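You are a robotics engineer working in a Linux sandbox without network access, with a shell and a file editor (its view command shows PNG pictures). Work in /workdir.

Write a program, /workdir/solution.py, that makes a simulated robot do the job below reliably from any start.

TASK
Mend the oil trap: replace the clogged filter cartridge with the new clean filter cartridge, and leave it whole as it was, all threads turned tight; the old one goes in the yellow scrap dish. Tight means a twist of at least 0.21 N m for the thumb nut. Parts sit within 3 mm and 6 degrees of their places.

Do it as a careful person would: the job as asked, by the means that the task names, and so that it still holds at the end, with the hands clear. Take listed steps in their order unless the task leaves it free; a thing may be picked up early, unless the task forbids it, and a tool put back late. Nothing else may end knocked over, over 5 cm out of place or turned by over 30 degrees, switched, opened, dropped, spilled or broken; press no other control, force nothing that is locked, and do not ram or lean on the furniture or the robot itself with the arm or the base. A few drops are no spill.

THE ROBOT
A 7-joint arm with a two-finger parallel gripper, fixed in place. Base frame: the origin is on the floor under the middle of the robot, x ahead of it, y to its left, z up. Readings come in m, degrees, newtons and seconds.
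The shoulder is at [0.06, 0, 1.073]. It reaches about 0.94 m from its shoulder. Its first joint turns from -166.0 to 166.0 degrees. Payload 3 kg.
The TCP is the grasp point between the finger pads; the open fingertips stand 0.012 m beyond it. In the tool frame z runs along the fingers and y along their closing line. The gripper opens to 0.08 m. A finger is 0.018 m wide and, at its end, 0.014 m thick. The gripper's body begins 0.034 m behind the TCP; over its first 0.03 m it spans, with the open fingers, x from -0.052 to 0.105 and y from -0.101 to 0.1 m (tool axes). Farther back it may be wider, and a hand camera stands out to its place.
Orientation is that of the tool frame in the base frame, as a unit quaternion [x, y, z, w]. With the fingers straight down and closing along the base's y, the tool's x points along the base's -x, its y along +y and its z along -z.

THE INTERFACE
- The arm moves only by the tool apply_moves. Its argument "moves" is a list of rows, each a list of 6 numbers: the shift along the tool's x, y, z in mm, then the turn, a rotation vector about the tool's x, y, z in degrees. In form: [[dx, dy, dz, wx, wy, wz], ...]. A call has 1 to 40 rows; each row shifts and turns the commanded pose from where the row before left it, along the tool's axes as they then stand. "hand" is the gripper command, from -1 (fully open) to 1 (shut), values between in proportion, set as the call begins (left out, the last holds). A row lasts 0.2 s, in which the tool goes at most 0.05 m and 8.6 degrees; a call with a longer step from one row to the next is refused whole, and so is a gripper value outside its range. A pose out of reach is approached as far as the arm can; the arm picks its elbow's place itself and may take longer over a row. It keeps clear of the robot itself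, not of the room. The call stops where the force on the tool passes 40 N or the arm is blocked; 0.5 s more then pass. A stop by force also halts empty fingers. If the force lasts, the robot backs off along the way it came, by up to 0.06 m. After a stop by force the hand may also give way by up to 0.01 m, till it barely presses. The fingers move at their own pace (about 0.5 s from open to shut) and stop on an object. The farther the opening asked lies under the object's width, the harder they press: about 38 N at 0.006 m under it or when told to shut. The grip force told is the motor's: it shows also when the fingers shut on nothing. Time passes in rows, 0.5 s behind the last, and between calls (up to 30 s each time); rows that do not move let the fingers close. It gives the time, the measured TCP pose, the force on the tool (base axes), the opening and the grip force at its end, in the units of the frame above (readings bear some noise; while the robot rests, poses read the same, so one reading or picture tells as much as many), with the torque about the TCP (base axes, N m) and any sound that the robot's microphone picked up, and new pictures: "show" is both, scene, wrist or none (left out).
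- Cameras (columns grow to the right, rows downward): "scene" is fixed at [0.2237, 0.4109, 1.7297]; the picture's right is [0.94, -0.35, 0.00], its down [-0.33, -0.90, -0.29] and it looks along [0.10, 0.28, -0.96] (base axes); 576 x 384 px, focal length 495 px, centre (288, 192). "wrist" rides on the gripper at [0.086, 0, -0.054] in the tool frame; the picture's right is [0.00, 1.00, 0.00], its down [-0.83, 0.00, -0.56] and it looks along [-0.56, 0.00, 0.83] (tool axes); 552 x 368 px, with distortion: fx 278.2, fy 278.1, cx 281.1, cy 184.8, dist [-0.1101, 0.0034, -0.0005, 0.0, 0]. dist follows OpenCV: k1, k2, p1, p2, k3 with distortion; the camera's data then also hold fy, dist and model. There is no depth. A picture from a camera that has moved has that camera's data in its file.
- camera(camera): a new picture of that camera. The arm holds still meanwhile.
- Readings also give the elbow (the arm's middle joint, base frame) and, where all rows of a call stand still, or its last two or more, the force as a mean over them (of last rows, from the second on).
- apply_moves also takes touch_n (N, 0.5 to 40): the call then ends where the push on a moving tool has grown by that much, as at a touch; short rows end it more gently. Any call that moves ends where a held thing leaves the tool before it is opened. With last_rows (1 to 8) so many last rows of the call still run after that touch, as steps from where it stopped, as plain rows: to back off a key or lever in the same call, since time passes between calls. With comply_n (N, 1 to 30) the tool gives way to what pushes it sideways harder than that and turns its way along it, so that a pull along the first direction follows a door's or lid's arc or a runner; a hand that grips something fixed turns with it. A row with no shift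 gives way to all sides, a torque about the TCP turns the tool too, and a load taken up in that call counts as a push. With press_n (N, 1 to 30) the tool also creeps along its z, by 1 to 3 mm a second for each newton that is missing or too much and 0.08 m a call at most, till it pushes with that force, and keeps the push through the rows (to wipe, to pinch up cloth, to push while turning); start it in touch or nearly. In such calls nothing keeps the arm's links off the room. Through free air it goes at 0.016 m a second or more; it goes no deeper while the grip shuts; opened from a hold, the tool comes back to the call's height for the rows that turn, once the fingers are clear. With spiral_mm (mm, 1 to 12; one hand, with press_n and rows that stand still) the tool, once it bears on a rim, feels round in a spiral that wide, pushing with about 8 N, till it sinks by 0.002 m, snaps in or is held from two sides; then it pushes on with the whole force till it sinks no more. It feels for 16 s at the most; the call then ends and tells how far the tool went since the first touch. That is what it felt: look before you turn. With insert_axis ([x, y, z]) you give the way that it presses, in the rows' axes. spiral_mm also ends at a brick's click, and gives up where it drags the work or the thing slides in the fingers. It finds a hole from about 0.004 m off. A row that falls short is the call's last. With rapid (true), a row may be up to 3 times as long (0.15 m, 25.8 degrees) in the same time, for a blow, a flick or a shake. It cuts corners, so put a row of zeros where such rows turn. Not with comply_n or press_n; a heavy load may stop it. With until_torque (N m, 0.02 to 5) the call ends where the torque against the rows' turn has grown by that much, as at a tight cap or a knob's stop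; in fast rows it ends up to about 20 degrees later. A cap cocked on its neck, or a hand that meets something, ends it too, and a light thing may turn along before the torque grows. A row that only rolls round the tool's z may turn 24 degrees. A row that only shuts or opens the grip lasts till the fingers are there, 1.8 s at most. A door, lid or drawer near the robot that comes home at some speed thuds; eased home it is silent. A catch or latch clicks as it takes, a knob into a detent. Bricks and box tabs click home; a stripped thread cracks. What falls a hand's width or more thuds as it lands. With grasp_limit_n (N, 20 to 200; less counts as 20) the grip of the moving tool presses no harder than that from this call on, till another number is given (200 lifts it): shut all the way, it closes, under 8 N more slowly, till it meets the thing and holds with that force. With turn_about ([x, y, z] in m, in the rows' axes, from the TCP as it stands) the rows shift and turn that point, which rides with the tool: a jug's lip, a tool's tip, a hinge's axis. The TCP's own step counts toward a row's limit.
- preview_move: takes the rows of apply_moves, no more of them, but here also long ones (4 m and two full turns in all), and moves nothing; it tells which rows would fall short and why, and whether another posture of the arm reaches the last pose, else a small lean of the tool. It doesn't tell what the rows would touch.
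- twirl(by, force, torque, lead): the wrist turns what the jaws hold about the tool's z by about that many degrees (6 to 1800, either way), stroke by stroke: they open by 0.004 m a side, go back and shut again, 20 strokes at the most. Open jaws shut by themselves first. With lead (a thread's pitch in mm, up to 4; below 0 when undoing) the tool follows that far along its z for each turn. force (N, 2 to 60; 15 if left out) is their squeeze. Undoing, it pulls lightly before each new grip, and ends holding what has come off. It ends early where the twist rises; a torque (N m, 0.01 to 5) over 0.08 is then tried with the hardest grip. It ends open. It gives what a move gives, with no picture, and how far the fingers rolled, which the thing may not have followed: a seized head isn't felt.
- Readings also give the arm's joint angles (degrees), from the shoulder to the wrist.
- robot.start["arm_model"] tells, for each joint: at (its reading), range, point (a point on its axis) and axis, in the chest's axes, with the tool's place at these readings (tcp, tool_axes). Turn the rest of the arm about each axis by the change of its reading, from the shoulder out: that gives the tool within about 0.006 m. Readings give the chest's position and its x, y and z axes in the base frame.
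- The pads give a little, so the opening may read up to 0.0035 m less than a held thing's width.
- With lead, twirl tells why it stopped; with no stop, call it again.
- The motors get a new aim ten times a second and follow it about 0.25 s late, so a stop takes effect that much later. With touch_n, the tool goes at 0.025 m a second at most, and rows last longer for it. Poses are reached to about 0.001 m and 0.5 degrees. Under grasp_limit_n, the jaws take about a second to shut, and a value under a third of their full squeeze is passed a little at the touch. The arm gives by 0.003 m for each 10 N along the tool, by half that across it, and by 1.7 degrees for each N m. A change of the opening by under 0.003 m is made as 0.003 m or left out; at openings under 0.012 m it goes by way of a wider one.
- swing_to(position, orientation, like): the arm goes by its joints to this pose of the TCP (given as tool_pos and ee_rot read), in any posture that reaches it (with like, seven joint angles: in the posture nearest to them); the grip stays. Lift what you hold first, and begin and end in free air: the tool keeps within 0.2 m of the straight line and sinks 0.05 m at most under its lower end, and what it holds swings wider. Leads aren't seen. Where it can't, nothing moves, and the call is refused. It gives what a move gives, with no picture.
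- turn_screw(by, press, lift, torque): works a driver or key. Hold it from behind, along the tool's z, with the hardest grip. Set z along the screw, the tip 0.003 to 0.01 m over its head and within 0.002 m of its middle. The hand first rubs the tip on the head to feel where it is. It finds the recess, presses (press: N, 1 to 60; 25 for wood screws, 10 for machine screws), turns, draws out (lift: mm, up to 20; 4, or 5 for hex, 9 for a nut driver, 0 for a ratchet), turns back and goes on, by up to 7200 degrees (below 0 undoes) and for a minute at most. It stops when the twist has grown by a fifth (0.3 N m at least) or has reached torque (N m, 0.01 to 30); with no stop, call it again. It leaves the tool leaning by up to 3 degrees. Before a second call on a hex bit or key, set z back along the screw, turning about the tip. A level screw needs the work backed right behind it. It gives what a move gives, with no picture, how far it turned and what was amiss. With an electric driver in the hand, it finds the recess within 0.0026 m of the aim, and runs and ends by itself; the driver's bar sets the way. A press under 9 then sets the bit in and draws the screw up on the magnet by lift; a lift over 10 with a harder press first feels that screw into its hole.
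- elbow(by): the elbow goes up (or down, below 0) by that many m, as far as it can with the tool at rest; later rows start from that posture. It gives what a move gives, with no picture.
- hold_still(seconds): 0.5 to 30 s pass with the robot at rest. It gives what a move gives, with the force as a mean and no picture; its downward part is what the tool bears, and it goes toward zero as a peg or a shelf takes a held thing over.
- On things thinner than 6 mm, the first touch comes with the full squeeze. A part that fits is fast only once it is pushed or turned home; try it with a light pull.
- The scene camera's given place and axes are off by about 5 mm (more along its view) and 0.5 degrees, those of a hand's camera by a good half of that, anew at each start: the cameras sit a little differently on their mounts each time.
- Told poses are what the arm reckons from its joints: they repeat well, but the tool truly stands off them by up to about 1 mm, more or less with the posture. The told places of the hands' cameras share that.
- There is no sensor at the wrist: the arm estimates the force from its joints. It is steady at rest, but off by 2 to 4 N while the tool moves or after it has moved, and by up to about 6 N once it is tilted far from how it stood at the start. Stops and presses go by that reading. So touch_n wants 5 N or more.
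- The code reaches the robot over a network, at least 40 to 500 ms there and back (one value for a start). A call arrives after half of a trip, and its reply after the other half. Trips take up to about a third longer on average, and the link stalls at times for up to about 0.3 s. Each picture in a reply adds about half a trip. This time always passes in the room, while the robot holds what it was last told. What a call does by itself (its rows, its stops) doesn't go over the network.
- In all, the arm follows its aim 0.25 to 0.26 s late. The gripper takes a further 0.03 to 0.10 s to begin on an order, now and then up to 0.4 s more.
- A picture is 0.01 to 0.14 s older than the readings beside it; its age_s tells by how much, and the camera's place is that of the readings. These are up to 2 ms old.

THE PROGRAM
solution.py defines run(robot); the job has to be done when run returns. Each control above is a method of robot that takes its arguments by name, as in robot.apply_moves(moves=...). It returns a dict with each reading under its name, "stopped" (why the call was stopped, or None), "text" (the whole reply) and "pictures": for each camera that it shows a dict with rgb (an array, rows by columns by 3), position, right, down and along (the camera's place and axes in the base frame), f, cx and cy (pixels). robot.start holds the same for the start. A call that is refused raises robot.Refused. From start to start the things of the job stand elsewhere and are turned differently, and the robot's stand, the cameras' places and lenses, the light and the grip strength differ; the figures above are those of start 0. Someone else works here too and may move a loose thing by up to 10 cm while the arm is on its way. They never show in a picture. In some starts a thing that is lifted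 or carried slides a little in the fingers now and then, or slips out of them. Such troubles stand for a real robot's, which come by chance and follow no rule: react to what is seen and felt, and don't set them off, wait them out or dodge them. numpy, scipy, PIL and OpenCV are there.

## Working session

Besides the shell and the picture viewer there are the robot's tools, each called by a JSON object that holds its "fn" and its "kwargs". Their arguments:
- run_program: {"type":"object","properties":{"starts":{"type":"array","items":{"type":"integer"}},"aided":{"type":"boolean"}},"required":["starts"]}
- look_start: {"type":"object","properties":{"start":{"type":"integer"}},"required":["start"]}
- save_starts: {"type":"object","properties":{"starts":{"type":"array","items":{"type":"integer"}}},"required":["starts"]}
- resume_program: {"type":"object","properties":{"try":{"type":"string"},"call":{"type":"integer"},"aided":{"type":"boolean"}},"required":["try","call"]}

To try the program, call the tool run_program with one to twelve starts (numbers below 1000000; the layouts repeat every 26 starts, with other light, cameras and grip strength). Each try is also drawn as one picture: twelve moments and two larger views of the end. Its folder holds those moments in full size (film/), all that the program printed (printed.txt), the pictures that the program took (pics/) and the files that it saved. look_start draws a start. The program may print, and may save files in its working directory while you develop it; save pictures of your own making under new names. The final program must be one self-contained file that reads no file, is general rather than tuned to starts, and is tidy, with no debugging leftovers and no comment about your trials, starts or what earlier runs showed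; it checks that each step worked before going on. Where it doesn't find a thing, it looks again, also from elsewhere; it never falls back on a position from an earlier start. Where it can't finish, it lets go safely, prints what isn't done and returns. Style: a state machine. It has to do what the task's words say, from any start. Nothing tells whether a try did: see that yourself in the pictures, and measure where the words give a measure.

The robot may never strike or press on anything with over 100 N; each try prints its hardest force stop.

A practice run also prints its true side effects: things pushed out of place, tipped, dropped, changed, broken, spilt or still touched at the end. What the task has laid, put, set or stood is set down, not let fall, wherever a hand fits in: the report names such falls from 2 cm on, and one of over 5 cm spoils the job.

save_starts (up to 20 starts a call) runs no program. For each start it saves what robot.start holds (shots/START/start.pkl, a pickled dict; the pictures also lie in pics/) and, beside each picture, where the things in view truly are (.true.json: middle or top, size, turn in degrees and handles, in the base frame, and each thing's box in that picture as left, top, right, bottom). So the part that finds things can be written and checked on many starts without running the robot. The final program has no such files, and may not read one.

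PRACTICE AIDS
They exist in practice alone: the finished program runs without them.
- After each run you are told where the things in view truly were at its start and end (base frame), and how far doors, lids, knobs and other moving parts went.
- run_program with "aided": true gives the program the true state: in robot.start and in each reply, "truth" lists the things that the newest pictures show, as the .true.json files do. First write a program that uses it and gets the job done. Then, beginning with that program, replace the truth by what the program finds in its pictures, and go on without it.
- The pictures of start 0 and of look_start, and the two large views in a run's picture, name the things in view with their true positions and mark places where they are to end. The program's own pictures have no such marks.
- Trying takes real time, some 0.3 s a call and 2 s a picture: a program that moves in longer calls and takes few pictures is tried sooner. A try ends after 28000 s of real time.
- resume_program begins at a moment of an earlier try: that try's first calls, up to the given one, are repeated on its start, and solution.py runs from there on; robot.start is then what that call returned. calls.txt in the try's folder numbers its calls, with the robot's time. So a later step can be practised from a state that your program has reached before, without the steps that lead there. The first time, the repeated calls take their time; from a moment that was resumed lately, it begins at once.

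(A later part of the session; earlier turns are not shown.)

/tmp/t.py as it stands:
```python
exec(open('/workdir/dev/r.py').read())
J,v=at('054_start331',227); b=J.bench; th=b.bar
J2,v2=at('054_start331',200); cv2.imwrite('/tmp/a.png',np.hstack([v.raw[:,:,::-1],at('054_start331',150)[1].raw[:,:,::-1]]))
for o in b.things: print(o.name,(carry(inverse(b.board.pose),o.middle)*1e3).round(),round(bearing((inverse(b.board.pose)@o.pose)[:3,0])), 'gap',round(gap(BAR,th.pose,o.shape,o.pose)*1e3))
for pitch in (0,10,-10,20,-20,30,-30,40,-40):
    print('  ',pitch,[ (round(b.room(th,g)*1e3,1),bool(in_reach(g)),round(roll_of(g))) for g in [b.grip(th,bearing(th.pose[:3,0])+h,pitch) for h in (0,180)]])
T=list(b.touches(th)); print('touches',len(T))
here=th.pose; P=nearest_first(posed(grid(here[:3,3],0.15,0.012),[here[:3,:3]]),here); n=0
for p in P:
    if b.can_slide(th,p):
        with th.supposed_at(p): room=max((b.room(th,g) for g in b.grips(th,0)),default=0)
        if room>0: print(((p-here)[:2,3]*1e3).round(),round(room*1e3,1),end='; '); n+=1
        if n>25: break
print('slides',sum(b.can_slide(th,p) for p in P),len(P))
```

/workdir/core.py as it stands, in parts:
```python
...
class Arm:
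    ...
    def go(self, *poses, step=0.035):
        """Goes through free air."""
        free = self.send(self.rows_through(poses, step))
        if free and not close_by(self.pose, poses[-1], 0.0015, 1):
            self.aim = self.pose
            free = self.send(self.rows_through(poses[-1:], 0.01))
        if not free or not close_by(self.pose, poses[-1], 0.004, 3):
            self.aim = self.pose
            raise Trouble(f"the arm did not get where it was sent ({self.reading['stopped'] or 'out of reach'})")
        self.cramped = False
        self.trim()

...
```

```bash
cd /workdir && cat src/j_job.py; cat dev/hooks.py; cat dev/drop.py dev/mkdrop.sh dev/lib.py
```

```text
# ------------------------------------------------------------------- the job

STUD_REACH = 0.797  # the upright hand can turn a nut up to this far from the shoulder
ATTEMPTS = 5  # at each step


class State(Enum):
    SURVEY = "find the things"
    CALIBRATE = "measure the trap"
    READY_CARTRIDGE = "stand the clean cartridge within reach"
    BRING_TRAP_NEAR = "bring the trap within reach"
    UNDO_NUTS = "take off the thumb nuts"
    LIFT_BAR = "take off the clamp bar"
    LIFT_BOWL = "take off the bowl"
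    SCRAP_CLOGGED = "put the clogged cartridge in the scrap dish"
    FIT_CLEAN = "fit the clean cartridge"
    FIT_BOWL = "fit the bowl"
    FIT_BAR = "fit the clamp bar"
    FIT_NUTS = "screw on the thumb nuts"
    TIGHTEN = "tighten the thumb nuts"
    PUT_TRAP_BACK = "put the trap back"
    INSPECT = "check the work"
    RECOVER = "recover"
    TURN_BOWL = "turn the bowl over"
    GIVE_UP = "give up"
    DONE = "done"


STEPS = list(State)[:list(State).index(State.RECOVER)]


class Job:
    """The state machine. Each state has a method of its name, which gives the next state."""

    def __init__(self, robot):
        self.robot, self.handling = robot, Handling(robot)
        self.arm, self.bench, self.eyes = self.handling.arm, self.handling.bench, self.handling.eyes
        self.threads = Threads(self.handling)
        self.state = self.step = State.SURVEY
        self.failures = dict.fromkeys(STEPS, 0)
        self.trap_in_scene = self.trap_home = None

    def advance(self):
        if self.state in STEPS:
            self.step = self.state
        try:
            self.state = getattr(self, self.state.name.lower())()
        except (Trouble, self.robot.Refused) as trouble:
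            print(f"Trying to {self.step.value}: {trouble}.")
            self.failures[self.step] += 1
            self.state = State.RECOVER if self.failures[self.step] < ATTEMPTS else State.GIVE_UP

    def survey(self):
        bench, eyes = self.bench, self.eyes
        self.arm.note(self.robot.hold_still(seconds=0.5))
        self.arm.aim = self.arm.pose
        for aside in (0, -40, 40):
            if aside:
                self.handling.straighten(aside)
            view = eyes.view("scene")
            if bench.board.pose is not None or eyes.find_board(view):
                for thing in (bench.trap, bench.dish, bench.clean):
                    if thing.pose is None:
                        eyes.spot(view, thing, bench.board.middle, 0.4)
            if all(thing.pose is not None for thing in bench.things):
                break
        if bench.board.pose is None:
            raise Trouble("the board is not to be found")
        self.trap_in_scene = bench.trap.pose
        return State.CALIBRATE

    def calibrate(self):
        trap, looks = self.bench.trap, []
        self.arm.fingers(FULL_OPENING)
        self.handling.straighten()
        if trap.pose is None:
            self.handling.seek(trap)
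        for roll in (-60, 60, 175):
            self.handling.travel(drawn_in(frame((*trap.middle[:2], BOARD_TOP + 0.172),
                                                tool_axes(azimuth(trap.middle) + roll))))
            view = self.eyes.view()
            if not self.eyes.spot(view, trap):
                self.handling.seek(trap)
                raise Trouble("the trap is not where it was")
            looks.append((view, trap.pose))
        if not self.eyes.calibrate(looks):
            raise Trouble("the views of the trap do not agree")
        if self.trap_in_scene is not None and close_by(trap.pose, self.trap_in_scene, 0.025):
            self.eyes.align_scene((trap.pose - self.trap_in_scene)[:3, 3] * (1, 1, 0))
        self.trap_in_scene = None
        for thing in (self.bench.dish, self.bench.clean):
            if thing.pose is None:
                self.handling.seek(thing)
        return State.READY_CARTRIDGE

    def ready_cartridge(self):
        for _ in range(4):
            if self.handling.held is None and self.bench.handy(self.bench.clean):
                return State.BRING_TRAP_NEAR
            self.handling.shift(self.bench.clean)
        raise Trouble("the clean cartridge does not come to stand")

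    def bring_trap_near(self):
        bench = self.bench
        if self.trap_home is None:
            self.trap_home = bench.trap.pose
        if bench.stud_reach(bench.trap.pose) > STUD_REACH:
            self.handling.carry_trap(bench.trap_place())
        if bench.stud_reach(bench.trap.pose) > STUD_REACH:
            raise Trouble("a thumb nut is still out of reach")
        return State.UNDO_NUTS

    def undo_nuts(self):
        for nut in self.bench.nuts:
            if nut.holder is self.bench.trap:
                self.threads.undo(nut)
            if nut.holder is self.arm:
                self.handling.park(nut)
        return State.LIFT_BAR

    def take_off(self, part):
        if part.holder is not None:
            self.handling.pick(part)
            self.handling.park(part)

    def lift_bar(self):
        self.take_off(self.bench.bar)
        return State.LIFT_BOWL

    def lift_bowl(self):
        self.take_off(self.bench.bowl)
        return State.SCRAP_CLOGGED

    def scrapped(self):
        bench = self.bench
        return bench.clogged.holder is None and bench.inside(bench.dish, bench.clogged.middle) > 0.015

    def scrap_clogged(self):
        bench = self.bench
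        if not self.scrapped():
            self.handling.fetch(bench.clogged, bench.dish_places)
            self.handling.set_down(bench.clogged, bench.dish_places, bench.dish)
        if not self.scrapped():
            raise Trouble("the clogged cartridge is not in the dish")
        return State.FIT_CLEAN

    def fit_clean(self):
        self.handling.seat(self.bench.clean, entry=0.018, push=20)
        return State.FIT_BOWL

    def fit_bowl(self):
        self.handling.seat(self.bench.bowl, entry=BLOCK_TOP - RECESS_FLOOR)
        return State.FIT_BAR

    def fit_bar(self):
        self.handling.seat(self.bench.bar, entry=STUD_TOP - BAR_SEAT)
        return State.FIT_NUTS

    def fit_nuts(self):
        for nut in self.bench.nuts[::-1]:
            self.handling.seat(nut, entry=STUD_TOP - NUT_SEAT, rest=THREAD_LENGTH)
            if height_of(nut) > 0.0005:
                self.threads.run_down(nut, 0.00025)
        return State.TIGHTEN

    def tighten(self):
        for nut in self.bench.nuts:
            self.threads.tighten(nut)
        for nut in self.bench.nuts:
            self.threads.nip_up(nut)
        return State.PUT_TRAP_BACK

    def put_trap_back(self):
        trap = self.bench.trap
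        if not close_by(trap.pose, self.trap_home, 0.01, 6) and self.bench.way_is_free(trap, self.trap_home):
            self.handling.carry_trap(self.trap_home)
        return State.INSPECT

    def inspect(self):
        bench, handling = self.bench, self.handling
        for thing in (bench.dish, bench.clogged):
            handling.seek(thing)
        if not self.scrapped():
            self.step = State.SCRAP_CLOGGED
            raise Trouble("the clogged cartridge is no longer in the dish")
        handling.seek(bench.trap)
        view = self.eyes.view()
        for part in (bench.bar, *bench.nuts):
            if not self.eyes.see_seated(view, part):
                raise Trouble(f"the {part.name} does not show in its place")
        print("The oil trap is mended, and the clogged cartridge is in the scrap dish.")
        return State.DONE

    def recover(self):
        """Takes stock after a mishap, and goes back to the step that it came in."""
        handling, held = self.handling, self.handling.held
        self.arm.aim = self.arm.pose
        if held and not handling.grasps(held):
            handling.trace(held)
        elif held is self.bench.trap:
            handling.put_down_here(held)
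        upside_down = self.bowl_meets_cartridge()
        if self.arm.cramped:
            handling.straighten()
        handling.withdraw()
        if handling.missing:
            handling.seek(handling.missing)
        return State.TURN_BOWL if upside_down else self.step

    def bowl_meets_cartridge(self):
        """Whether the held bowl bears on top of the fitted cartridge, as it does only with its closed end."""
        bowl, clean = self.bench.bowl, self.bench.clean
        return self.handling.held is bowl and clean.holder is self.bench.trap \
            and close_by(bowl.pose, raised(clean.pose, CLEAN.height + 0.004), 0.01, np.inf)

    def turn_bowl(self):
        self.handling.park(self.bench.bowl)
        self.handling.lay_over(self.bench.bowl)
        return State.FIT_BOWL

    def give_up(self):
        """Sets down what the hand holds, draws the hand back, and tells what is left to do."""
        handling, held = self.handling, self.handling.held
        self.arm.aim = self.arm.pose
        for set_down in [handling.shift] * 2 * (held is not self.bench.trap) + [handling.put_down_here]:
            with suppress(Trouble, self.robot.Refused):
                if handling.held and handling.grasps(held):
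                    set_down(held)
        with suppress(self.robot.Refused):
            if not (handling.held and handling.grasps(held)):
                self.arm.fingers(max(self.arm.width, FULL_OPENING / 2))
            handling.withdraw(LOOKOUT_HEIGHT)
        print("Not done:", "; ".join(step.value for step in STEPS[STEPS.index(self.step):]) + ".")
        return State.DONE


def run(robot):
    job = Job(robot)
    while job.state is not State.DONE:
        job.advance()


# ---------------------------------------------------------------- DEV HOOKS
import pickle, time, os, traceback
np.set_printoptions(precision=1, suppress=True, linewidth=200)
TRUE = {'scrap dish': 'yellow scrap dish', 'oil trap': 'oil trap base', 'clean cartridge': 'clean filter cartridge',
        'clogged cartridge': 'clogged filter cartridge', 'bowl': 'trap bowl', 'clamp bar': 'clamp bar',
        'first thumb nut': 'thumb nut', 'second thumb nut': 'thumb nut'}
class Dev: n = 0; t = 0; truth = []; job = None; last = {}; pic = None
def log(*a):
    with open('log.txt', 'a') as f: print(f'[{Dev.n} {Dev.t:.0f}]', *a, file=f)
def resid(thing, pose=None):
    pose = thing.pose if pose is None else pose
    ts = [t for t in Dev.truth if t['name'] == TRUE.get(thing.name)]
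    if pose is None or not ts: return 'at %s' % (None if pose is None else pose[:3, 3] * 1e3)
    m = carry(pose, thing.shape.middle)
    if 'top' in ts[0]: m = pose[:3, 3] + UP * DISH_FLOOR
    t = min(ts, key=lambda t: length(m - t.get('centre', t.get('top'))))
    e = (m - t.get('centre', t.get('top'))) * 1e3
    s = f"err {e} tilt {lean(pose):.1f}/{t.get('tilt')}"
    if not thing.shape.round: s += f" dyaw {wrap(bearing(pose[:3, 0]) - t['yaw'], 180):.1f}"
    if thing.shape is NUT: s += f" yaw {t['yaw']}"
    if thing.holder is Dev.job.arm: s += f" tool-err {Dev.job.arm.pose[:3, :3].T @ e} local {thing.local[:3, 3] * 1e3}"
    return s
def snapshot(job):
    b = job.bench
    things = {t.name: dict({k: v for k, v in vars(t).items() if k in ('local', 'seat', 'fallen_at', 'outlined')},
                           holder=None if t.holder is None else getattr(t.holder, 'name', 'arm')) for t in b.things + [b.board]}
    plain = lambda o: {k: v for k, v in vars(o).items() if v is None or isinstance(v, (np.ndarray, float, int, set, str))}
    return dict(things=things, corr=dict(job.eyes.corrections), eyes=plain(job.eyes), arm=plain(job.arm), job=plain(job),
                threads=plain(job.threads), state=job.state.name, step=job.step.name, truth=Dev.truth, n=Dev.n)
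def restore(job, s, folder):
    b = job.bench; by = {t.name: t for t in b.things + [b.board]}; by['arm'] = job.arm; by[None] = None
    for name, d in s['things'].items(): vars(by[name]).update(dict(d, holder=by[d['holder']]))
    job.eyes.corrections = dict(s['corr'])
    for o, k in ((job.eyes, 'eyes'), (job.arm, 'arm'), (job, 'job'), (job.threads, 'threads')): vars(o).update(s[k])
    job.state, job.step = State[s['state']], State[s['step']]
    if os.path.exists(folder + '/mat.pkl'):
        for picture, pose in pickle.load(open(folder + '/mat.pkl', 'rb')):
            v = View(picture); v.pose = pose; v.picture = picture; b.mat_views.append(v)
def watch(o):
    "logs true things that are not where the program thinks"
    b, arm = Dev.job.bench, Dev.job.arm
    if Dev.job.eyes.depth_doubt or 'tool_pos' not in o: return
    tool = frame(o['tool_pos'], Rotation.from_quat(o['ee_rot']).as_matrix())
    for thing in b.things:
        ts = [t for t in Dev.truth if t['name'] == TRUE[thing.name]]
        if thing.pose is None or not ts: continue
        carried = thing.holder is arm or thing.holder is not None and thing.holder.holder is arm
        if carried and thing.holder is not arm: continue
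        pose = tool @ thing.local if carried else thing.pose
        m = carry(pose, thing.shape.middle) if thing is not b.dish else pose[:3, 3] + UP * DISH_FLOOR
        t = min(ts, key=lambda t: length(m - t.get('centre', t.get('top'))))
        e = (t.get('centre', t.get('top')) - m) * 1e3
        if thing.shape is NUT and len(ts) < 2 and length(e) > 30: continue
        now = np.r_[tool[:3, :3].T @ e if carried else e, t.get('tilt', 0) - lean(pose)]
        was = Dev.last.get(thing.name, np.zeros(4))
        if length(now - was) > (2.2 if carried else 4) and length(now) > 2.2: log('!! TRUE', thing.name, 'in hand' if carried else 'at rest', now, t.get('centre'), t.get('tilt'), t.get('yaw'))
        if length(now - was) > (2.2 if carried else 4): Dev.last[thing.name] = now
class Proxy:
    def __init__(s, robot): s.robot, s.start, s.Refused = robot, robot.start, robot.Refused
    def __getattr__(s, name):
        def call(**kw):
            Dev.n += 1
            try: o = getattr(s.robot, name)(**kw)
            except s.Refused as e: log('REFUSED', name, e); raise
            Dev.t = o.get('time_s', Dev.t); Dev.truth = o.get('truth', Dev.truth)
            with open('raw.pk', 'ab') as f: pickle.dump((Dev.n, name, kw, {k: v for k, v in o.items() if k != 'pictures'}), f)
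            watch(o)
            if name == 'camera': Dev.pic = o['pictures'][kw['camera']]
            else:
                std = ('time_s', 'tool_pos', 'ee_rot', 'wrist_force', 'moment', 'width', 'grip_force', 'joint angles', 'elbow', 'chest position', 'chest axes', "joints allow a turn about the tool's z of", 'mean force', 'truth', 'stops so far')
                rows = kw.pop('moves', [])
                log('  .', name[:5], len(rows), np.sum(rows, 0) if rows else '', {k: np.round(v, 2).tolist() for k, v in kw.items()}, '->', np.array(o.get('tool_pos', 0)) * 1e3, 'F', o.get('wrist_force'), 'w', o.get('width'),
                    [l[:150] for l in o['text'].split('\n') if l.split(':')[0] not in std])
            return o
        return call
def hook(cls, name, describe):
    inner = getattr(cls, name)
    def outer(self, *a, **k):
        t0 = time.process_time(); r = inner(self, *a, **k); d = describe(self, r, *a, **k)
        if d is not None: log(name, d, '(%.1fs)' % (time.process_time() - t0))
        return r
    setattr(cls, name, outer)
def saved(eyes, view, camera='wrist'):
    view.picture = Dev.pic
    pickle.dump(dict(snapshot(Dev.job), camera=camera), open(f'v_{Dev.n:03d}.pkl', 'wb'))
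def bested(eyes, r, view, thing, *a, **k): Dev.last.setdefault('best', []).append(round(float(r[0]), 2))
def supports(): return Dev.last.pop('best', [])
def install():
    hook(Eyes, 'view', saved); hook(Eyes, 'best', bested)
    hook(Eyes, 'spot', lambda s, r, view, thing, *a, **k: f'{thing.name} {r:.2f} {supports()} {resid(thing)}')
    hook(Eyes, 'see_held', lambda s, r, view, thing: f'{thing.name} {r} {supports()} {resid(thing)}')
    hook(Eyes, 'see_seated', lambda s, r, view, thing, *a: f'{thing.name} {r} {supports()} {resid(thing)}')
    hook(Eyes, 'calibrate', lambda s, r, looks: f'{r} {np.array(row_between(np.eye(4), s.corrections["wrist"])).round(2).tolist()} {resid(s.bench.trap)}')
    hook(Threads, 'gauge', lambda s, r, nut, *a: f'{nut.name} height {height_of(nut) * 1e3:.2f} {resid(nut)}')
    hook(Handling, 'clasp', lambda s, r, thing: f'{thing.name} w {s.arm.width} {resid(thing)}')
    hook(Handling, 'lower', lambda s, r, thing, *a: f'{thing.name} above {r * 1e3:.1f} {resid(thing)}')
    hook(Handling, 'let_go', lambda s, r, thing, *a: f'{thing.name} {resid(thing)}')
    hook(Handling, 'seek', lambda s, r, thing, *a: f'{thing.name} {resid(thing)}')
def run(robot):
    install(); Dev.truth = robot.start.get('truth', []); t0 = time.time()
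    job = Dev.job = Job(Proxy(robot)); mats = 0
    if RESUME and robot.start['time_s'] > 0:
        s = pickle.load(open(RESUME, 'rb')); restore(job, s, os.path.dirname(RESUME)); Dev.n = s['n']
    try:
        while job.state is not State.DONE and job.state.name != STOP:
            log('=====', job.state.name); pickle.dump(snapshot(job), open(f'st_{Dev.n:03d}_{job.state.name}.pkl', 'wb'))
            if len(job.bench.mat_views) != mats:
                mats = len(job.bench.mat_views); pickle.dump([(v.picture, v.pose) for v in job.bench.mat_views], open('mat.pkl', 'wb'))
            job.advance()
    except Exception:
        print(traceback.format_exc()[-900:]); log(traceback.format_exc())
    print(f'calls {Dev.n} sim {Dev.t:.0f}s real {time.time() - t0:.0f}s cpu {time.process_time():.0f}s')
_print = print
def print(*a, **k):
    if 'file' not in k: log('PRINT', *a)
    _print(*a, **k)

# practice only: lets go during carries, to exercise the recovery; the nuts are only set on, not screwed down
DROPS=[]; _go=Arm.go; RNG=[]
def go(s,*poses,step=0.035):
    job=Dev.job; held=job.handling.held
    if not RNG: RNG.append(np.random.default_rng(int(abs(sum(job.robot.start['joint angles']))*10)+int(job.robot.start['pictures']['scene']['rgb'].sum())%9973))
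    rng=RNG[0]
    if held and held is not job.bench.trap and job.state is job.step and len(DROPS)<4 and (held.name,job.step) not in DROPS:
        rows=s.rows_through(poses,step)
        if len(rows)>6 and len(poses)>1 and rng.random()<(0.25 if held.shape in (NUT,BAR) else 0.45):
            DROPS.append((held.name,job.step)); lift=len(rows_between(s.aim,poses[0],step))
            k=lift if rng.random()<0.65 else int(rng.integers(lift,len(rows)+1)); a=rng.uniform(0,6.28); t=rng.uniform(0,3)
            tilt=[0,0,0,t*np.cos(a),t*np.sin(a),0]
            s.send(rows[:k]+[tilt]*2); s.send([STILL],hand=-1); job.robot.hold_still(seconds=1); job.robot.camera(camera='scene')
            I=inverse(job.bench.trap.pose)
            print('DROPPED',held.name,'over',(carry(I,held.middle)*1e3).round(),'->',*[f"{(carry(I,t['centre'])*1e3).round()} tilt {t['tilt']}" for t in Dev.truth if t['name']==TRUE[held.name]])
            s.send([[-x for x in tilt]]*2); raise Trouble('let go')
    return _go(s,*poses,step=step)
Arm.go=go
Threads.run_down=lambda *a: None
mkdrop () 
{ 
    ( echo;
    echo "SEED=$2";
    cat dev/drop.py ) > /tmp/x2.py;
    python3 dev/mk.py resume="runs/$1/st_*_LIFT_BAR.pkl" stop=FIT_NUTS extra=/tmp/x2.py;
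    ls runs/$1/st_*_LIFT_BAR.pkl
}
import numpy as np, pickle, cv2, time
from scipy.spatial.transform import Rotation as Rot
np.set_printoptions(precision=4, suppress=True, linewidth=160)
UP=np.array([0,0,1.])
def rot(axis,d): return Rot.from_euler(axis,d,degrees=True).as_matrix()
def wrap(a,period=360.): return (a+period/2)%period-period/2
def tool_axes(h,pitch=0.):
    "h: way the camera looks; pitch>0 raises the camera"
    return rot('z',h)@np.diag([-1.,1,-1])@rot('y',pitch)
class Arm:
    def __init__(s,robot):
        s.r=robot; s.last=robot.start; s.note(robot.start); s.sh=np.array([0.06,0,1.073]); s.sync()
    def sync(s): s.c=(s.p,s.h,s.pitch); s.cR=s.R
    def note(s,o):
        if 'tool_pos' in o: s.last=o; open('log.txt','a').write(o['text'].replace('\n',' | ')+'\n')
        if 'truth' in o: s.rawtruth=o['truth']
        return o
    @property
    def p(s): return np.array(s.last['tool_pos'])
    @property
    def R(s): return Rot.from_quat(s.last['ee_rot']).as_matrix()
    def az(s,p): return np.degrees(np.arctan2(p[1]-s.sh[1],p[0]-s.sh[0]))
    @property
    def h(s):
        y=s.R[:,1]; h=np.degrees(np.arctan2(-y[0],y[1]))
        guess=s.az(s.p)-s.last['joint angles'][6]
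        return guess+wrap(h-guess)
    @property
    def pitch(s):
        R=tool_axes(s.h).T@s.R
        return np.degrees(np.arctan2(R[0,2],R[2,2]))
    def rows(s,p,h,pitch,step=0.04,astep=8):
        (p0,h0,t0),R=s.c,s.cR
        n=max(1,int(np.ceil(max(np.linalg.norm(p-p0)/step,np.hypot(h-h0,pitch-t0)/astep))))
        out=[]
        for i in range(1,n+1):
            R1=tool_axes(h0+(h-h0)*i/n,t0+(pitch-t0)*i/n)
            out.append([float(x) for x in (*(R.T@(p-p0)/n*1000),*Rot.from_matrix(R.T@R1).as_rotvec(degrees=True))])
            R=R1
        return out
    def go(s,p,h=None,pitch=0.,step=0.04,astep=7.5,still=0,**kw):
        h=s.c[1] if h is None else h; p=np.array(p,float)
        rows=s.rows(p,h,pitch,step,astep)
        if 'hand' in kw: rows=[[0]*6]+rows
        rows+=[[0]*6]*still
        while rows:
            o=s.note(s.r.apply_moves(moves=rows[:40],**kw)); rows=rows[40:]
            if o['stopped']: break
        s.c=(p,h,pitch); s.cR=tool_axes(h,pitch)
        if o['stopped'] or 'press_n' in kw: s.sync()
        elif 'touch_n' not in kw and np.linalg.norm(s.last['wrist_force'])<3 and np.linalg.norm(s.p-p)>0.0016 and np.linalg.norm(s.p-p)<0.008 and not kw.get('grasp_limit_n'):
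            s.c=(s.p,h,pitch); return s.go(p,h,pitch)
        if not kw and (o['stopped'] or np.linalg.norm(s.p-p)>0.005): raise RuntimeError(o['text'])
        return o
    def up(s,dz,**kw): return s.go(s.c[0]+[0,0,dz],s.c[1],s.c[2],**kw)
    def to_z(s,z,**kw): return s.up(z-s.c[0][2],**kw)
    def err(s,p,h,pitch=0):
        return np.r_[(s.p-p)*1000, Rot.from_matrix(s.R@tool_axes(h,pitch).T).as_rotvec(degrees=True)].round(2)
    def cmd(s,w): return float(np.clip(1-w/0.04,-1,1))
    def hand(s,w,n=1,**kw):
        return s.note(s.r.apply_moves(moves=[[0]*6]*n,hand=s.cmd(w),**kw))
    def pic(s,cam='wrist',name=None):
        o=s.note(s.r.camera(camera=cam)); P=o['pictures'][cam]
        if name: pickle.dump(dict(P,tool_pos=s.p,R=s.R,truth=o.get('truth'),width=s.last['width']),open(name+'.pkl','wb'))
        return P
    def show(s,tag='',q=False):
        o=s.last
        print(tag,'t',o['time_s'],'p',s.p,'h %.1f'%s.h,'F',o['wrist_force'],'M',o['moment'],'w',o['width'],'g',o['grip_force'],o['joint angles'] if q else '',(o['stopped'] or '')[:70])
def things(a,name):
    return [t for t in a.rawtruth if t['name']==name]
def tprint(a,*names):
    for t in a.rawtruth:
        if t['name'] in names: print('   T',t['name'],t.get('centre'),'yaw',t.get('yaw'),'tilt',t.get('tilt'),t.get('foot_top_z'))
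def extra(o):
    std=('time_s','tool_pos','ee_rot','wrist_force','moment','width','grip_force','joint angles','elbow','chest position','chest axes',"joints allow a turn about the tool's z of")
    return [l for l in o['text'].split('\n') if l.split(':')[0] not in std]
```

```bash
cd /workdir && for s in 387 388 393 395 384; do echo == $s; grep -n "left the tool" runs/065_start$s/calls.txt | head; done; head -5 runs/065_start387/calls.txt; ls runs/065_start387/pics | tail -100 | tr '\n' ' '; cat dev/mont.py dev/r.py dev/t.py dev/slides.py; ls runs | sed 's/_start.*//' | sort | uniq -c | awk '{printf "%s:%s ",$2,$1}'; nproc; free -g
```

```text
== 387
== 388
== 393
== 395
== 384
1 1.2 s hold_still
2 1.4 s camera
3 15.3 s apply_moves
4 16.5 s apply_moves
5 18.8 s swing_to
123_wrist.json 123_wrist.png 127_wrist.json 127_wrist.png 129_wrist.json 129_wrist.png 134_wrist.json 134_wrist.png 136_wrist.json 136_wrist.png 141_wrist.json 141_wrist.png 143_wrist.json 143_wrist.png 154_wrist.json 154_wrist.png 160_wrist.json 160_wrist.png 163_wrist.json 163_wrist.png 173_wrist.json 173_wrist.png 176_wrist.json 176_wrist.png 178_wrist.json 178_wrist.png 180_wrist.json 180_wrist.png 182_wrist.json 182_wrist.png 184_wrist.json 184_wrist.png 187_wrist.json 187_wrist.png 189_wrist.json 189_wrist.png 192_wrist.json 192_wrist.png 194_wrist.json 194_wrist.png 197_wrist.json 197_wrist.png 200_wrist.json 200_wrist.png 202_wrist.json 202_wrist.png 204_wrist.json 204_wrist.png 206_wrist.json 206_wrist.png 208_wrist.json 208_wrist.png 211_wrist.json 211_wrist.png 213_wrist.json 213_wrist.png 215_wrist.json 215_wrist.png 217_wrist.json 217_wrist.png 220_wrist.json 220_wrist.png 223_wrist.json 223_wrist.png 225_wrist.json 225_wrist.png 227_wrist.json 227_wrist.png 229_wrist.json 229_wrist.png 231_wrist.json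 231_wrist.png 233_wrist.json 233_wrist.png 236_wrist.json 236_wrist.png 238_wrist.json 238_wrist.png 240_wrist.json 240_wrist.png 243_wrist.json 243_wrist.png 245_wrist.json 245_wrist.png 248_wrist.json 248_wrist.png 250_wrist.json 250_wrist.png 252_wrist.json 252_wrist.png 254_wrist.json 254_wrist.png 257_wrist.json 257_wrist.png 259_wrist.json 259_wrist.png 263_wrist.json 263_wrist.png 265_wrist.json 265_wrist.png import sys,cv2,numpy as np,glob
# usage: mont.py out cols scale files...
out,cols,sc=sys.argv[1],int(sys.argv[2]),float(sys.argv[3])
ims=[]
for f in sys.argv[4:]:
    crop=None
    if '@' in f: f,c=f.split('@'); crop=[int(x) for x in c.split(',')]
    im=cv2.imread(f)
    if crop: im=im[crop[1]:crop[3],crop[0]:crop[2]]
    im=cv2.resize(im,None,fx=sc,fy=sc,interpolation=cv2.INTER_CUBIC if sc>1 else cv2.INTER_AREA)
    cv2.putText(im,f.split('/')[-1][:-4],(3,12),0,0.45,(0,0,255),1)
    ims.append(im)
H=max(i.shape[0] for i in ims);W=max(i.shape[1] for i in ims)
ims=[np.pad(i,((0,H-i.shape[0]),(0,W-i.shape[1]),(0,0))) for i in ims]
while len(ims)%cols: ims.append(ims[0]*0)
cv2.imwrite(out,np.vstack([np.hstack(ims[i:i+cols]) for i in range(0,len(ims),cols)]))
"offline replay: J,v = at('020_start3', 18)"
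import sys,os,subprocess; sys.path.insert(0,'/workdir/dev')
import pickle,glob,json,time,numpy as np,cv2
src=''.join(open(f).read() for f in sorted(glob.glob('/workdir/src/*.py')))+open('/workdir/dev/hooks.py').read()
exec(compile(src,'prog','exec'),globals())
print=_print
np.set_printoptions(precision=2,suppress=True,linewidth=200)
class FakeRobot:
    start=dict(tool_pos=[0,0,1],ee_rot=[0,1,0,0],width=0.08); start['joint angles']=[0]*7
    class Refused(Exception): pass
def at(run,n):
    d=f'/workdir/runs/{run}'; s=pickle.load(open(f'{d}/v_{n:03d}.pkl','rb')); J=Dev.job=Job(FakeRobot()); restore(J,s,d); Dev.truth=s['truth']
    vs=[r[0] for r in raw(run) if r[1]=="camera"]; f=sorted(glob.glob(f"{d}/pics/*.json"),key=lambda f:int(os.path.basename(f).split("_")[0]))[vs.index(n)-len(vs)]
    P=json.load(open(f)); P['rgb']=cv2.imread(f[:-4]+'png')[:,:,::-1]
    v=View(P); v.raw=P['rgb']; v.told=v.pose.copy(); v.pose=v.pose@J.eyes.corrections[s['camera']]; v.truth=s['truth']
    return J,v
def views(run): return sorted(int(os.path.basename(f)[2:-4]) for f in glob.glob(f'/workdir/runs/{run}/v_*.pkl'))
def true_pose(thing):
    ts=[t for t in Dev.truth if t['name']==TRUE[thing.name]]
    if not ts: return None
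    t=min(ts,key=lambda t:length(thing.middle-t.get('centre',t.get('top'))))
    return upright(*(np.array(t['centre'])-thing.shape.middle),t['yaw'])
def draw(sightings,x,scale=3,im=None):
    v=sightings[0].view
    if im is None: im=cv2.resize(v.raw[:,:,::-1].copy(),None,fx=scale,fy=scale,interpolation=cv2.INTER_CUBIC)
    for s in sightings:
        m=s.misfit(x); px=s.view.pixels(carry(s.placed(x),s.points))
        for p,e,t in zip(px,m,s.trust):
            cv2.circle(im,tuple(int(round(c*16)) for c in (p+0.5)*scale-0.5),16,(0,255,0) if abs(e)<0.7 and t>0.4 else (0,255,255) if abs(e)<1.5 and t>0.2 else (0,0,255),-1,cv2.LINE_AA,4)
    return im
def overlay(v,shape,pose,bl=(),scale=3,im=None):
    I=inverse(v.pose); s=Sighting(v,shape,lambda x:I@pose,[(a,I@b) for a,b in bl]); s.measure(0,2)
    return draw([s],0,scale,im=im)
def cut(im,v,p,r=70,scale=3):
    c=np.clip(v.project(np.array(p)),r,[v.rgb.shape[1]-r,v.rgb.shape[0]-r]).astype(int)
    return im[(c[1]-r)*scale:(c[1]+r)*scale,(c[0]-r)*scale:(c[0]+r)*scale]
def sheet(ims,cols,out='/tmp/a.png'):
    H=max(i.shape[0] for i in ims);W=max(i.shape[1] for i in ims)
    ims=[np.pad(i,((0,H-i.shape[0]),(0,W-i.shape[1]),(0,0))) for i in ims]
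    while len(ims)%cols: ims.append(ims[0]*0)
    cv2.imwrite(out,np.vstack([np.hstack(ims[i:i+cols]) for i in range(0,len(ims),cols)]))
@cache
def raw(run):
    f=open(f'/workdir/runs/{run}/raw.pk','rb'); out=[]
    while True:
        try: out.append(pickle.load(f))
        except EOFError: return out
import sys,pickle,glob,time,json; sys.path.insert(0,'/workdir')
import numpy as np
np.set_printoptions(precision=4,suppress=True,linewidth=170)
def build():
    src=''.join(open(f).read() for f in sorted(glob.glob('/workdir/src/*.py')))
    open('/workdir/core.py','w').write(src)
build()
from core import *
def load(name):
    P=pickle.load(open(f'/workdir/runs/{name}.pkl','rb')); v=View(P); v.tool=frame(P['tool_pos'],P['R']); v.width=P['width']; v.truth=P['truth']; v.raw=P['rgb']; v.told=v.pose.copy(); v.name=name
    return v
def truth(v,name): return [t for t in v.truth if t['name']==name]
def draw(sightings,x,scale=3,crop=None,im=None):
    v=sightings[0].view
    if im is None: im=cv2.resize(v.raw[:,:,::-1].copy(),None,fx=scale,fy=scale,interpolation=cv2.INTER_CUBIC)
    for s in sightings:
        m=s.misfit(x); px=s.view.pixels(carry(s.placed(x),s.points))
        for p,e,t in zip(px,m,s.trust):
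            cv2.circle(im,tuple(int(round(c*16)) for c in (p+0.5)*scale-0.5),20,(0,255,0) if abs(e)<0.7 and t>0.4 else (0,255,255) if abs(e)<1.5 and t>0.2 else (0,0,255),-1,cv2.LINE_AA,4)
    if crop: im=im[int(crop[1]*scale):int(crop[3]*scale),int(crop[0]*scale):int(crop[2]*scale)]
    return im
def sheet(ims,cols,out='/tmp/a.png'):
    H=max(i.shape[0] for i in ims);W=max(i.shape[1] for i in ims)
    ims=[np.pad(i,((0,H-i.shape[0]),(0,W-i.shape[1]),(0,0))) for i in ims]
    while len(ims)%cols: ims.append(ims[0]*0)
    cv2.imwrite(out,np.vstack([np.hstack(ims[i:i+cols]) for i in range(0,len(ims),cols)]))
def back(v,px,pose,axis,val):
    "pixel -> point on plane coordinate[axis]=val, in the frame in which the camera has `pose`"
    K=np.array([[v.focal[0],0,v.centre[0]],[0,v.focal[1],v.centre[1]],[0,0,1]])
    u=cv2.undistortPointsIter(np.array(px,float).reshape(-1,1,2),K,v.dist,None,None,(3,50,1e-9)).reshape(-1,2)
    d=np.c_[u,np.ones(len(u))]@pose[:3,:3].T; o=pose[:3,3]
    return o+d*((val-o[axis])/d[:,axis])[:,None]
MT=frame((0.0858,-0.0003,-0.0538),np.array([[0,-0.8269,-0.5623],[1,0,0],[0,-0.5623,0.8269]]))
def shot(s,cam='scene'):
    d=pickle.load(open(f'/workdir/shots/{s}/start.pkl','rb')); P=d['pictures'][cam]; v=View(P); v.raw=P['rgb']; v.name=str(s)
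    v.truth=json.load(open(glob.glob(f'/workdir/shots/{s}/pics/*{cam}*.true.json')[0]))['things']; return v
SHOTS=list(range(27))+[30,37,43,46,52,78,104,1004,5017,90001,777777]
def overlay(v,shape,pose,bl=(),scale=3,im=None):
    I=inverse(v.pose); s=Sighting(v,shape,lambda x:I@pose,[(a,I@b) for a,b in bl]); s.measure(0,2)
    return draw([s],0,scale,im=im)
def cut(im,v,p,r=70,scale=3):
    c=np.clip(v.project(np.array(p)),r,[v.rgb.shape[1]-r,v.rgb.shape[0]-r]).astype(int)
    return im[(c[1]-r)*scale:(c[1]+r)*scale,(c[0]-r)*scale:(c[0]+r)*scale]
"true changes of the in-hand pose, from raw.pk of aided runs"
import sys,glob,os,pickle,numpy as np
from scipy.spatial.transform import Rotation as R
np.set_printoptions(precision=1,suppress=True,linewidth=200)
def raw(d):
    f=open(d+'/raw.pk','rb')
    while True:
        try: yield pickle.load(f)
        except EOFError: return
W={'thumb nut':.028,'clamp bar':.0253,'trap bowl':.057,'clean filter cartridge':.0373,'clogged filter cartridge':.0373}
for d in sorted(glob.glob('/workdir/runs/*')):
    if not os.path.exists(d+'/raw.pk') or os.path.basename(d)[:3]<sys.argv[1] or os.path.basename(d)[:3] in('046','047'): continue
    last=None
    for n,name,kw,o in raw(d):
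        if 'tool_pos' not in o or 'truth' not in o: continue
        M=R.from_quat(o['ee_rot']).as_matrix(); cur=None
        for t in o['truth']:
            if t['name'] in W and abs(o['width']-W[t['name']])<.003 and o['grip_force']>5:
                l=M.T@(np.array(t['centre'])-o['tool_pos'])
                if abs(l[1])<.004 and abs(l[0])<.03 and -.01<l[2]<.045: cur=(t['name'],l*1e3,t.get('tilt',0),np.degrees(np.arccos(-M[2,2])),o['tool_pos'][2])
        if cur and last and cur[0]==last[0] and 'touch_n' not in kw and 'press_n' not in kw and name=='apply_moves':
            dl=cur[1]-last[1]; dt=cur[2]-last[2]
            if np.linalg.norm(dl)>2.0 or abs(dt)>=3 and abs(cur[3]-last[3])<2: print(os.path.basename(d),n,cur[0][:12],'d',dl,'tilt',last[2],'->',cur[2],'tool lean %.0f->%.0f'%(last[3],cur[3]),'local',cur[1],'z %.3f->%.3f'%(last[4],cur[4]))
        if last and not cur and 'held thing left' in o['text']: print(os.path.basename(d),n,last[0][:12],'LEFT')
        last=cur
002:1 005:1 006:1 007:1 008:1 009:1 010:1 011:1 012:1 013:1 014:1 015:1 016:1 017:1 018:10 019:2 020:4 021:4 022:4 023:8 024:8 025:2 026:1 027:1 028:1 029:1 030:1 031:1 032:1 033:12 039:1 040:1 041:12 042:1 043:1 044:1 045:1 046:1 047:1 048:12 049:12 050:1 051:1 052:1 053:1 054:12 055:1 056:1 057:12 058:1 059:1 060:1 061:12 062:8 063:12 064:12 065:12 2
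               total        used        free      shared  buff/cache   available
Mem:               3           0           3           0           0           3
Swap:              0           0           0
```

View /workdir/runs/065_start388/film.png

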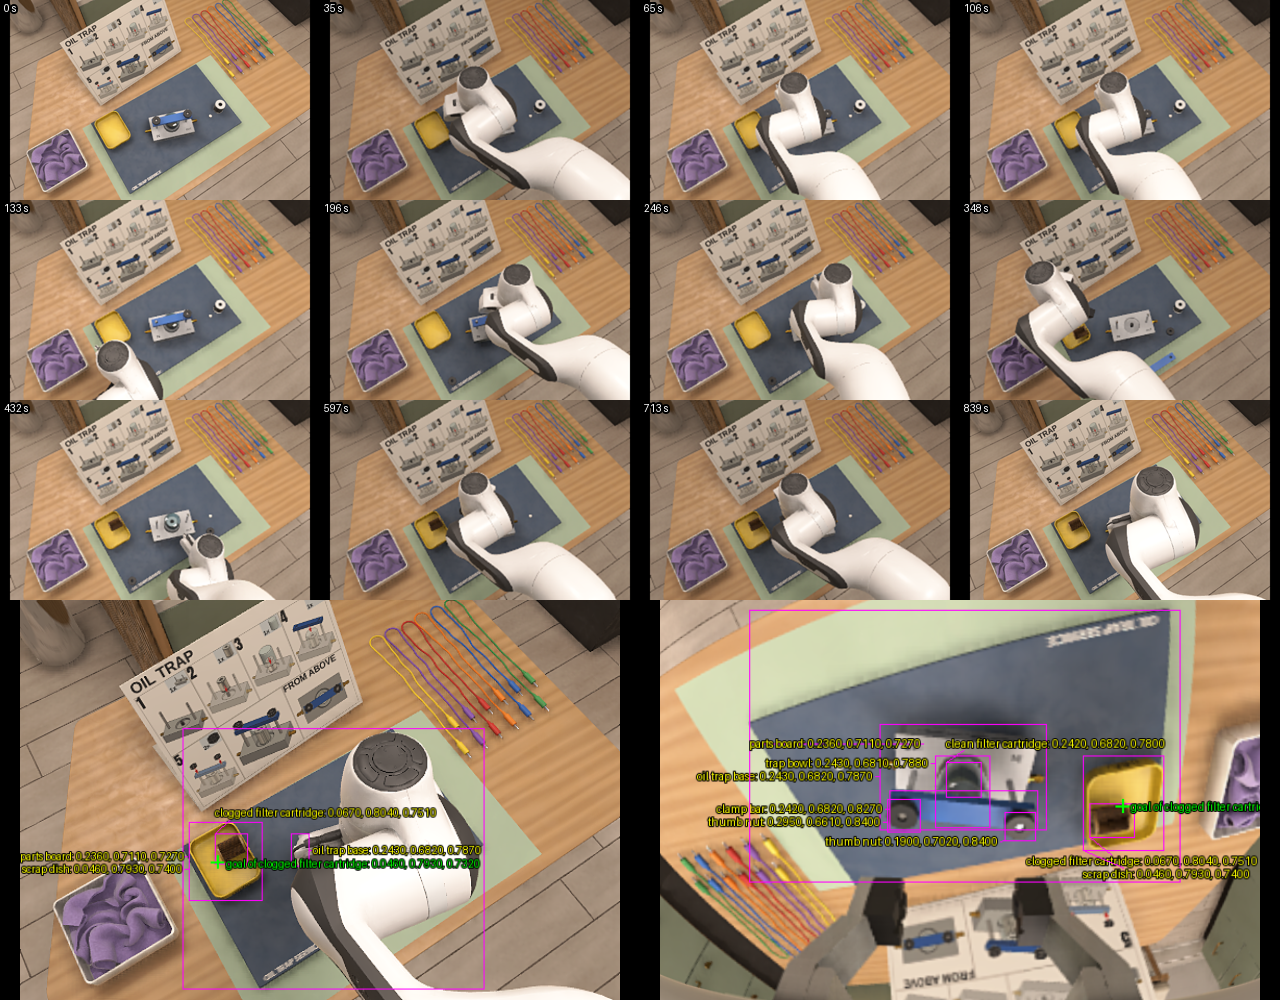

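```bash
cd /workdir && grep -h "DROPPED" runs/*/printed.txt | sort | awk '{$1="";print}' | cut -c1-150 | grep -i "bar" ; echo; grep -l "left the tool\|slipped out" runs/*/printed.txt | while read f; do echo "$(dirname $f | cut -d/ -f2): $(grep -h 'left the tool\|slipped out' $f | cut -c11-150 | sed 's/the arm did not get where it was sent//; s/: the held.*//' | tr '\n' ';') => $(grep -c 'is mended' $f)"; done; ls runs/065_start393/pics/*.png | tail -48 | head -12; tail -90 runs/065_start393/calls.txt | head -24
```

```text
 clamp bar over [ -0. 0. 147.] -> [-1. 0. 99.] tilt 0
 clamp bar over [ -0. -0. 146.] -> [ -0. 1. 102.] tilt 7
 clamp bar over [-133. -14. 147.] -> [-139. -33. 16.] tilt 15

021_start3: fit the clamp bar:  (stopped in row 4; => 1
033_start18: fit the bowl:  (stopped in row 5; => 1
033_start31: take off the thumb nuts: the second thumb nut has slipped out of the fingers.; => 1
033_start39: fit the clamp bar:  (stopped in row 6; => 1
033_start45: take off the clamp bar:  (stopped in row 5; => 1
041_start24: fit the clean cartridge:  (stopped in row 4; => 0
041_start33: fit the bowl:  (stopped in row 5; => 0
042_start33: fit the bowl:  (stopped in row 30; => 0
048_start300: fit the clean cartridge:  (stopped in row 12;fit the clamp bar:  (stopped in row 4; => 1
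048_start307: take off the thumb nuts:  (stopped in row 12; => 0
049_start312: stand the clean cartridge within reach:  (stopped in row 4; => 0
049_start314: put the clogged cartridge in the scrap dish:  (stopped in row 2; => 0
054_start331: take off the clamp bar:  (stopped in row 9;fit the bowl:  (stopped in row 4; => 0
061_start357: fit the clean cartridge:  (stopped in row 4; => 1
063_start367: take off the clamp bar:  (stopped in row 4; => 1
063_start368: stand the clean cartridge within reach:  (stopped in row 5; => 0
064_start383: stand the clean cartridge within reach:  (stopped in row 4; => 1
065_start387: take off the clamp bar:  (stopped in row 8; => 0
065_start388: put the clogged cartridge in the scrap dish:  (stopped in row 12; => 1
065_start393: fit the clamp bar:  (stopped in row 4; => 0
065_start395: screw on the thumb nuts:  (stopped in row 3; => 1
runs/065_start393/pics/197_wrist.png
runs/065_start393/pics/200_wrist.png
runs/065_start393/pics/203_wrist.png
runs/065_start393/pics/207_wrist.png
runs/065_start393/pics/210_wrist.png
runs/065_start393/pics/216_wrist.png
runs/065_start393/pics/219_wrist.png
runs/065_start393/pics/225_wrist.png
runs/065_start393/pics/228_wrist.png
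runs/065_start393/pics/234_wrist.png
runs/065_start393/pics/237_wrist.png
runs/065_start393/pics/240_wrist.png
202 373.0 s apply_moves
203 379.8 s apply_moves
204 379.9 s camera
205 380.9 s apply_moves
206 382.2 s apply_moves
207 383.2 s apply_moves
208 384.7 s apply_moves
209 388.1 s apply_moves
210 388.2 s camera
211 392.4 s apply_moves
212 392.5 s camera
213 398.7 s apply_moves
214 398.8 s camera
215 402.1 s apply_moves
216 402.1 s camera
217 404.6 s apply_moves
218 404.6 s camera
219 407.8 s apply_moves
220 407.9 s camera
221 410.9 s apply_moves
222 410.9 s camera
223 416.0 s apply_moves
224 416.8 s apply_moves
225 416.9 s camera
```

```bash
cd /workdir && python3 dev/mont.py /tmp/a.png 3 1 $(ls runs/065_start387/pics/*.png | sed -n '/173_/,+5p') $(ls runs/065_start393/pics/*.png | tail -40 | head -6)
```

```text
(no output)
```

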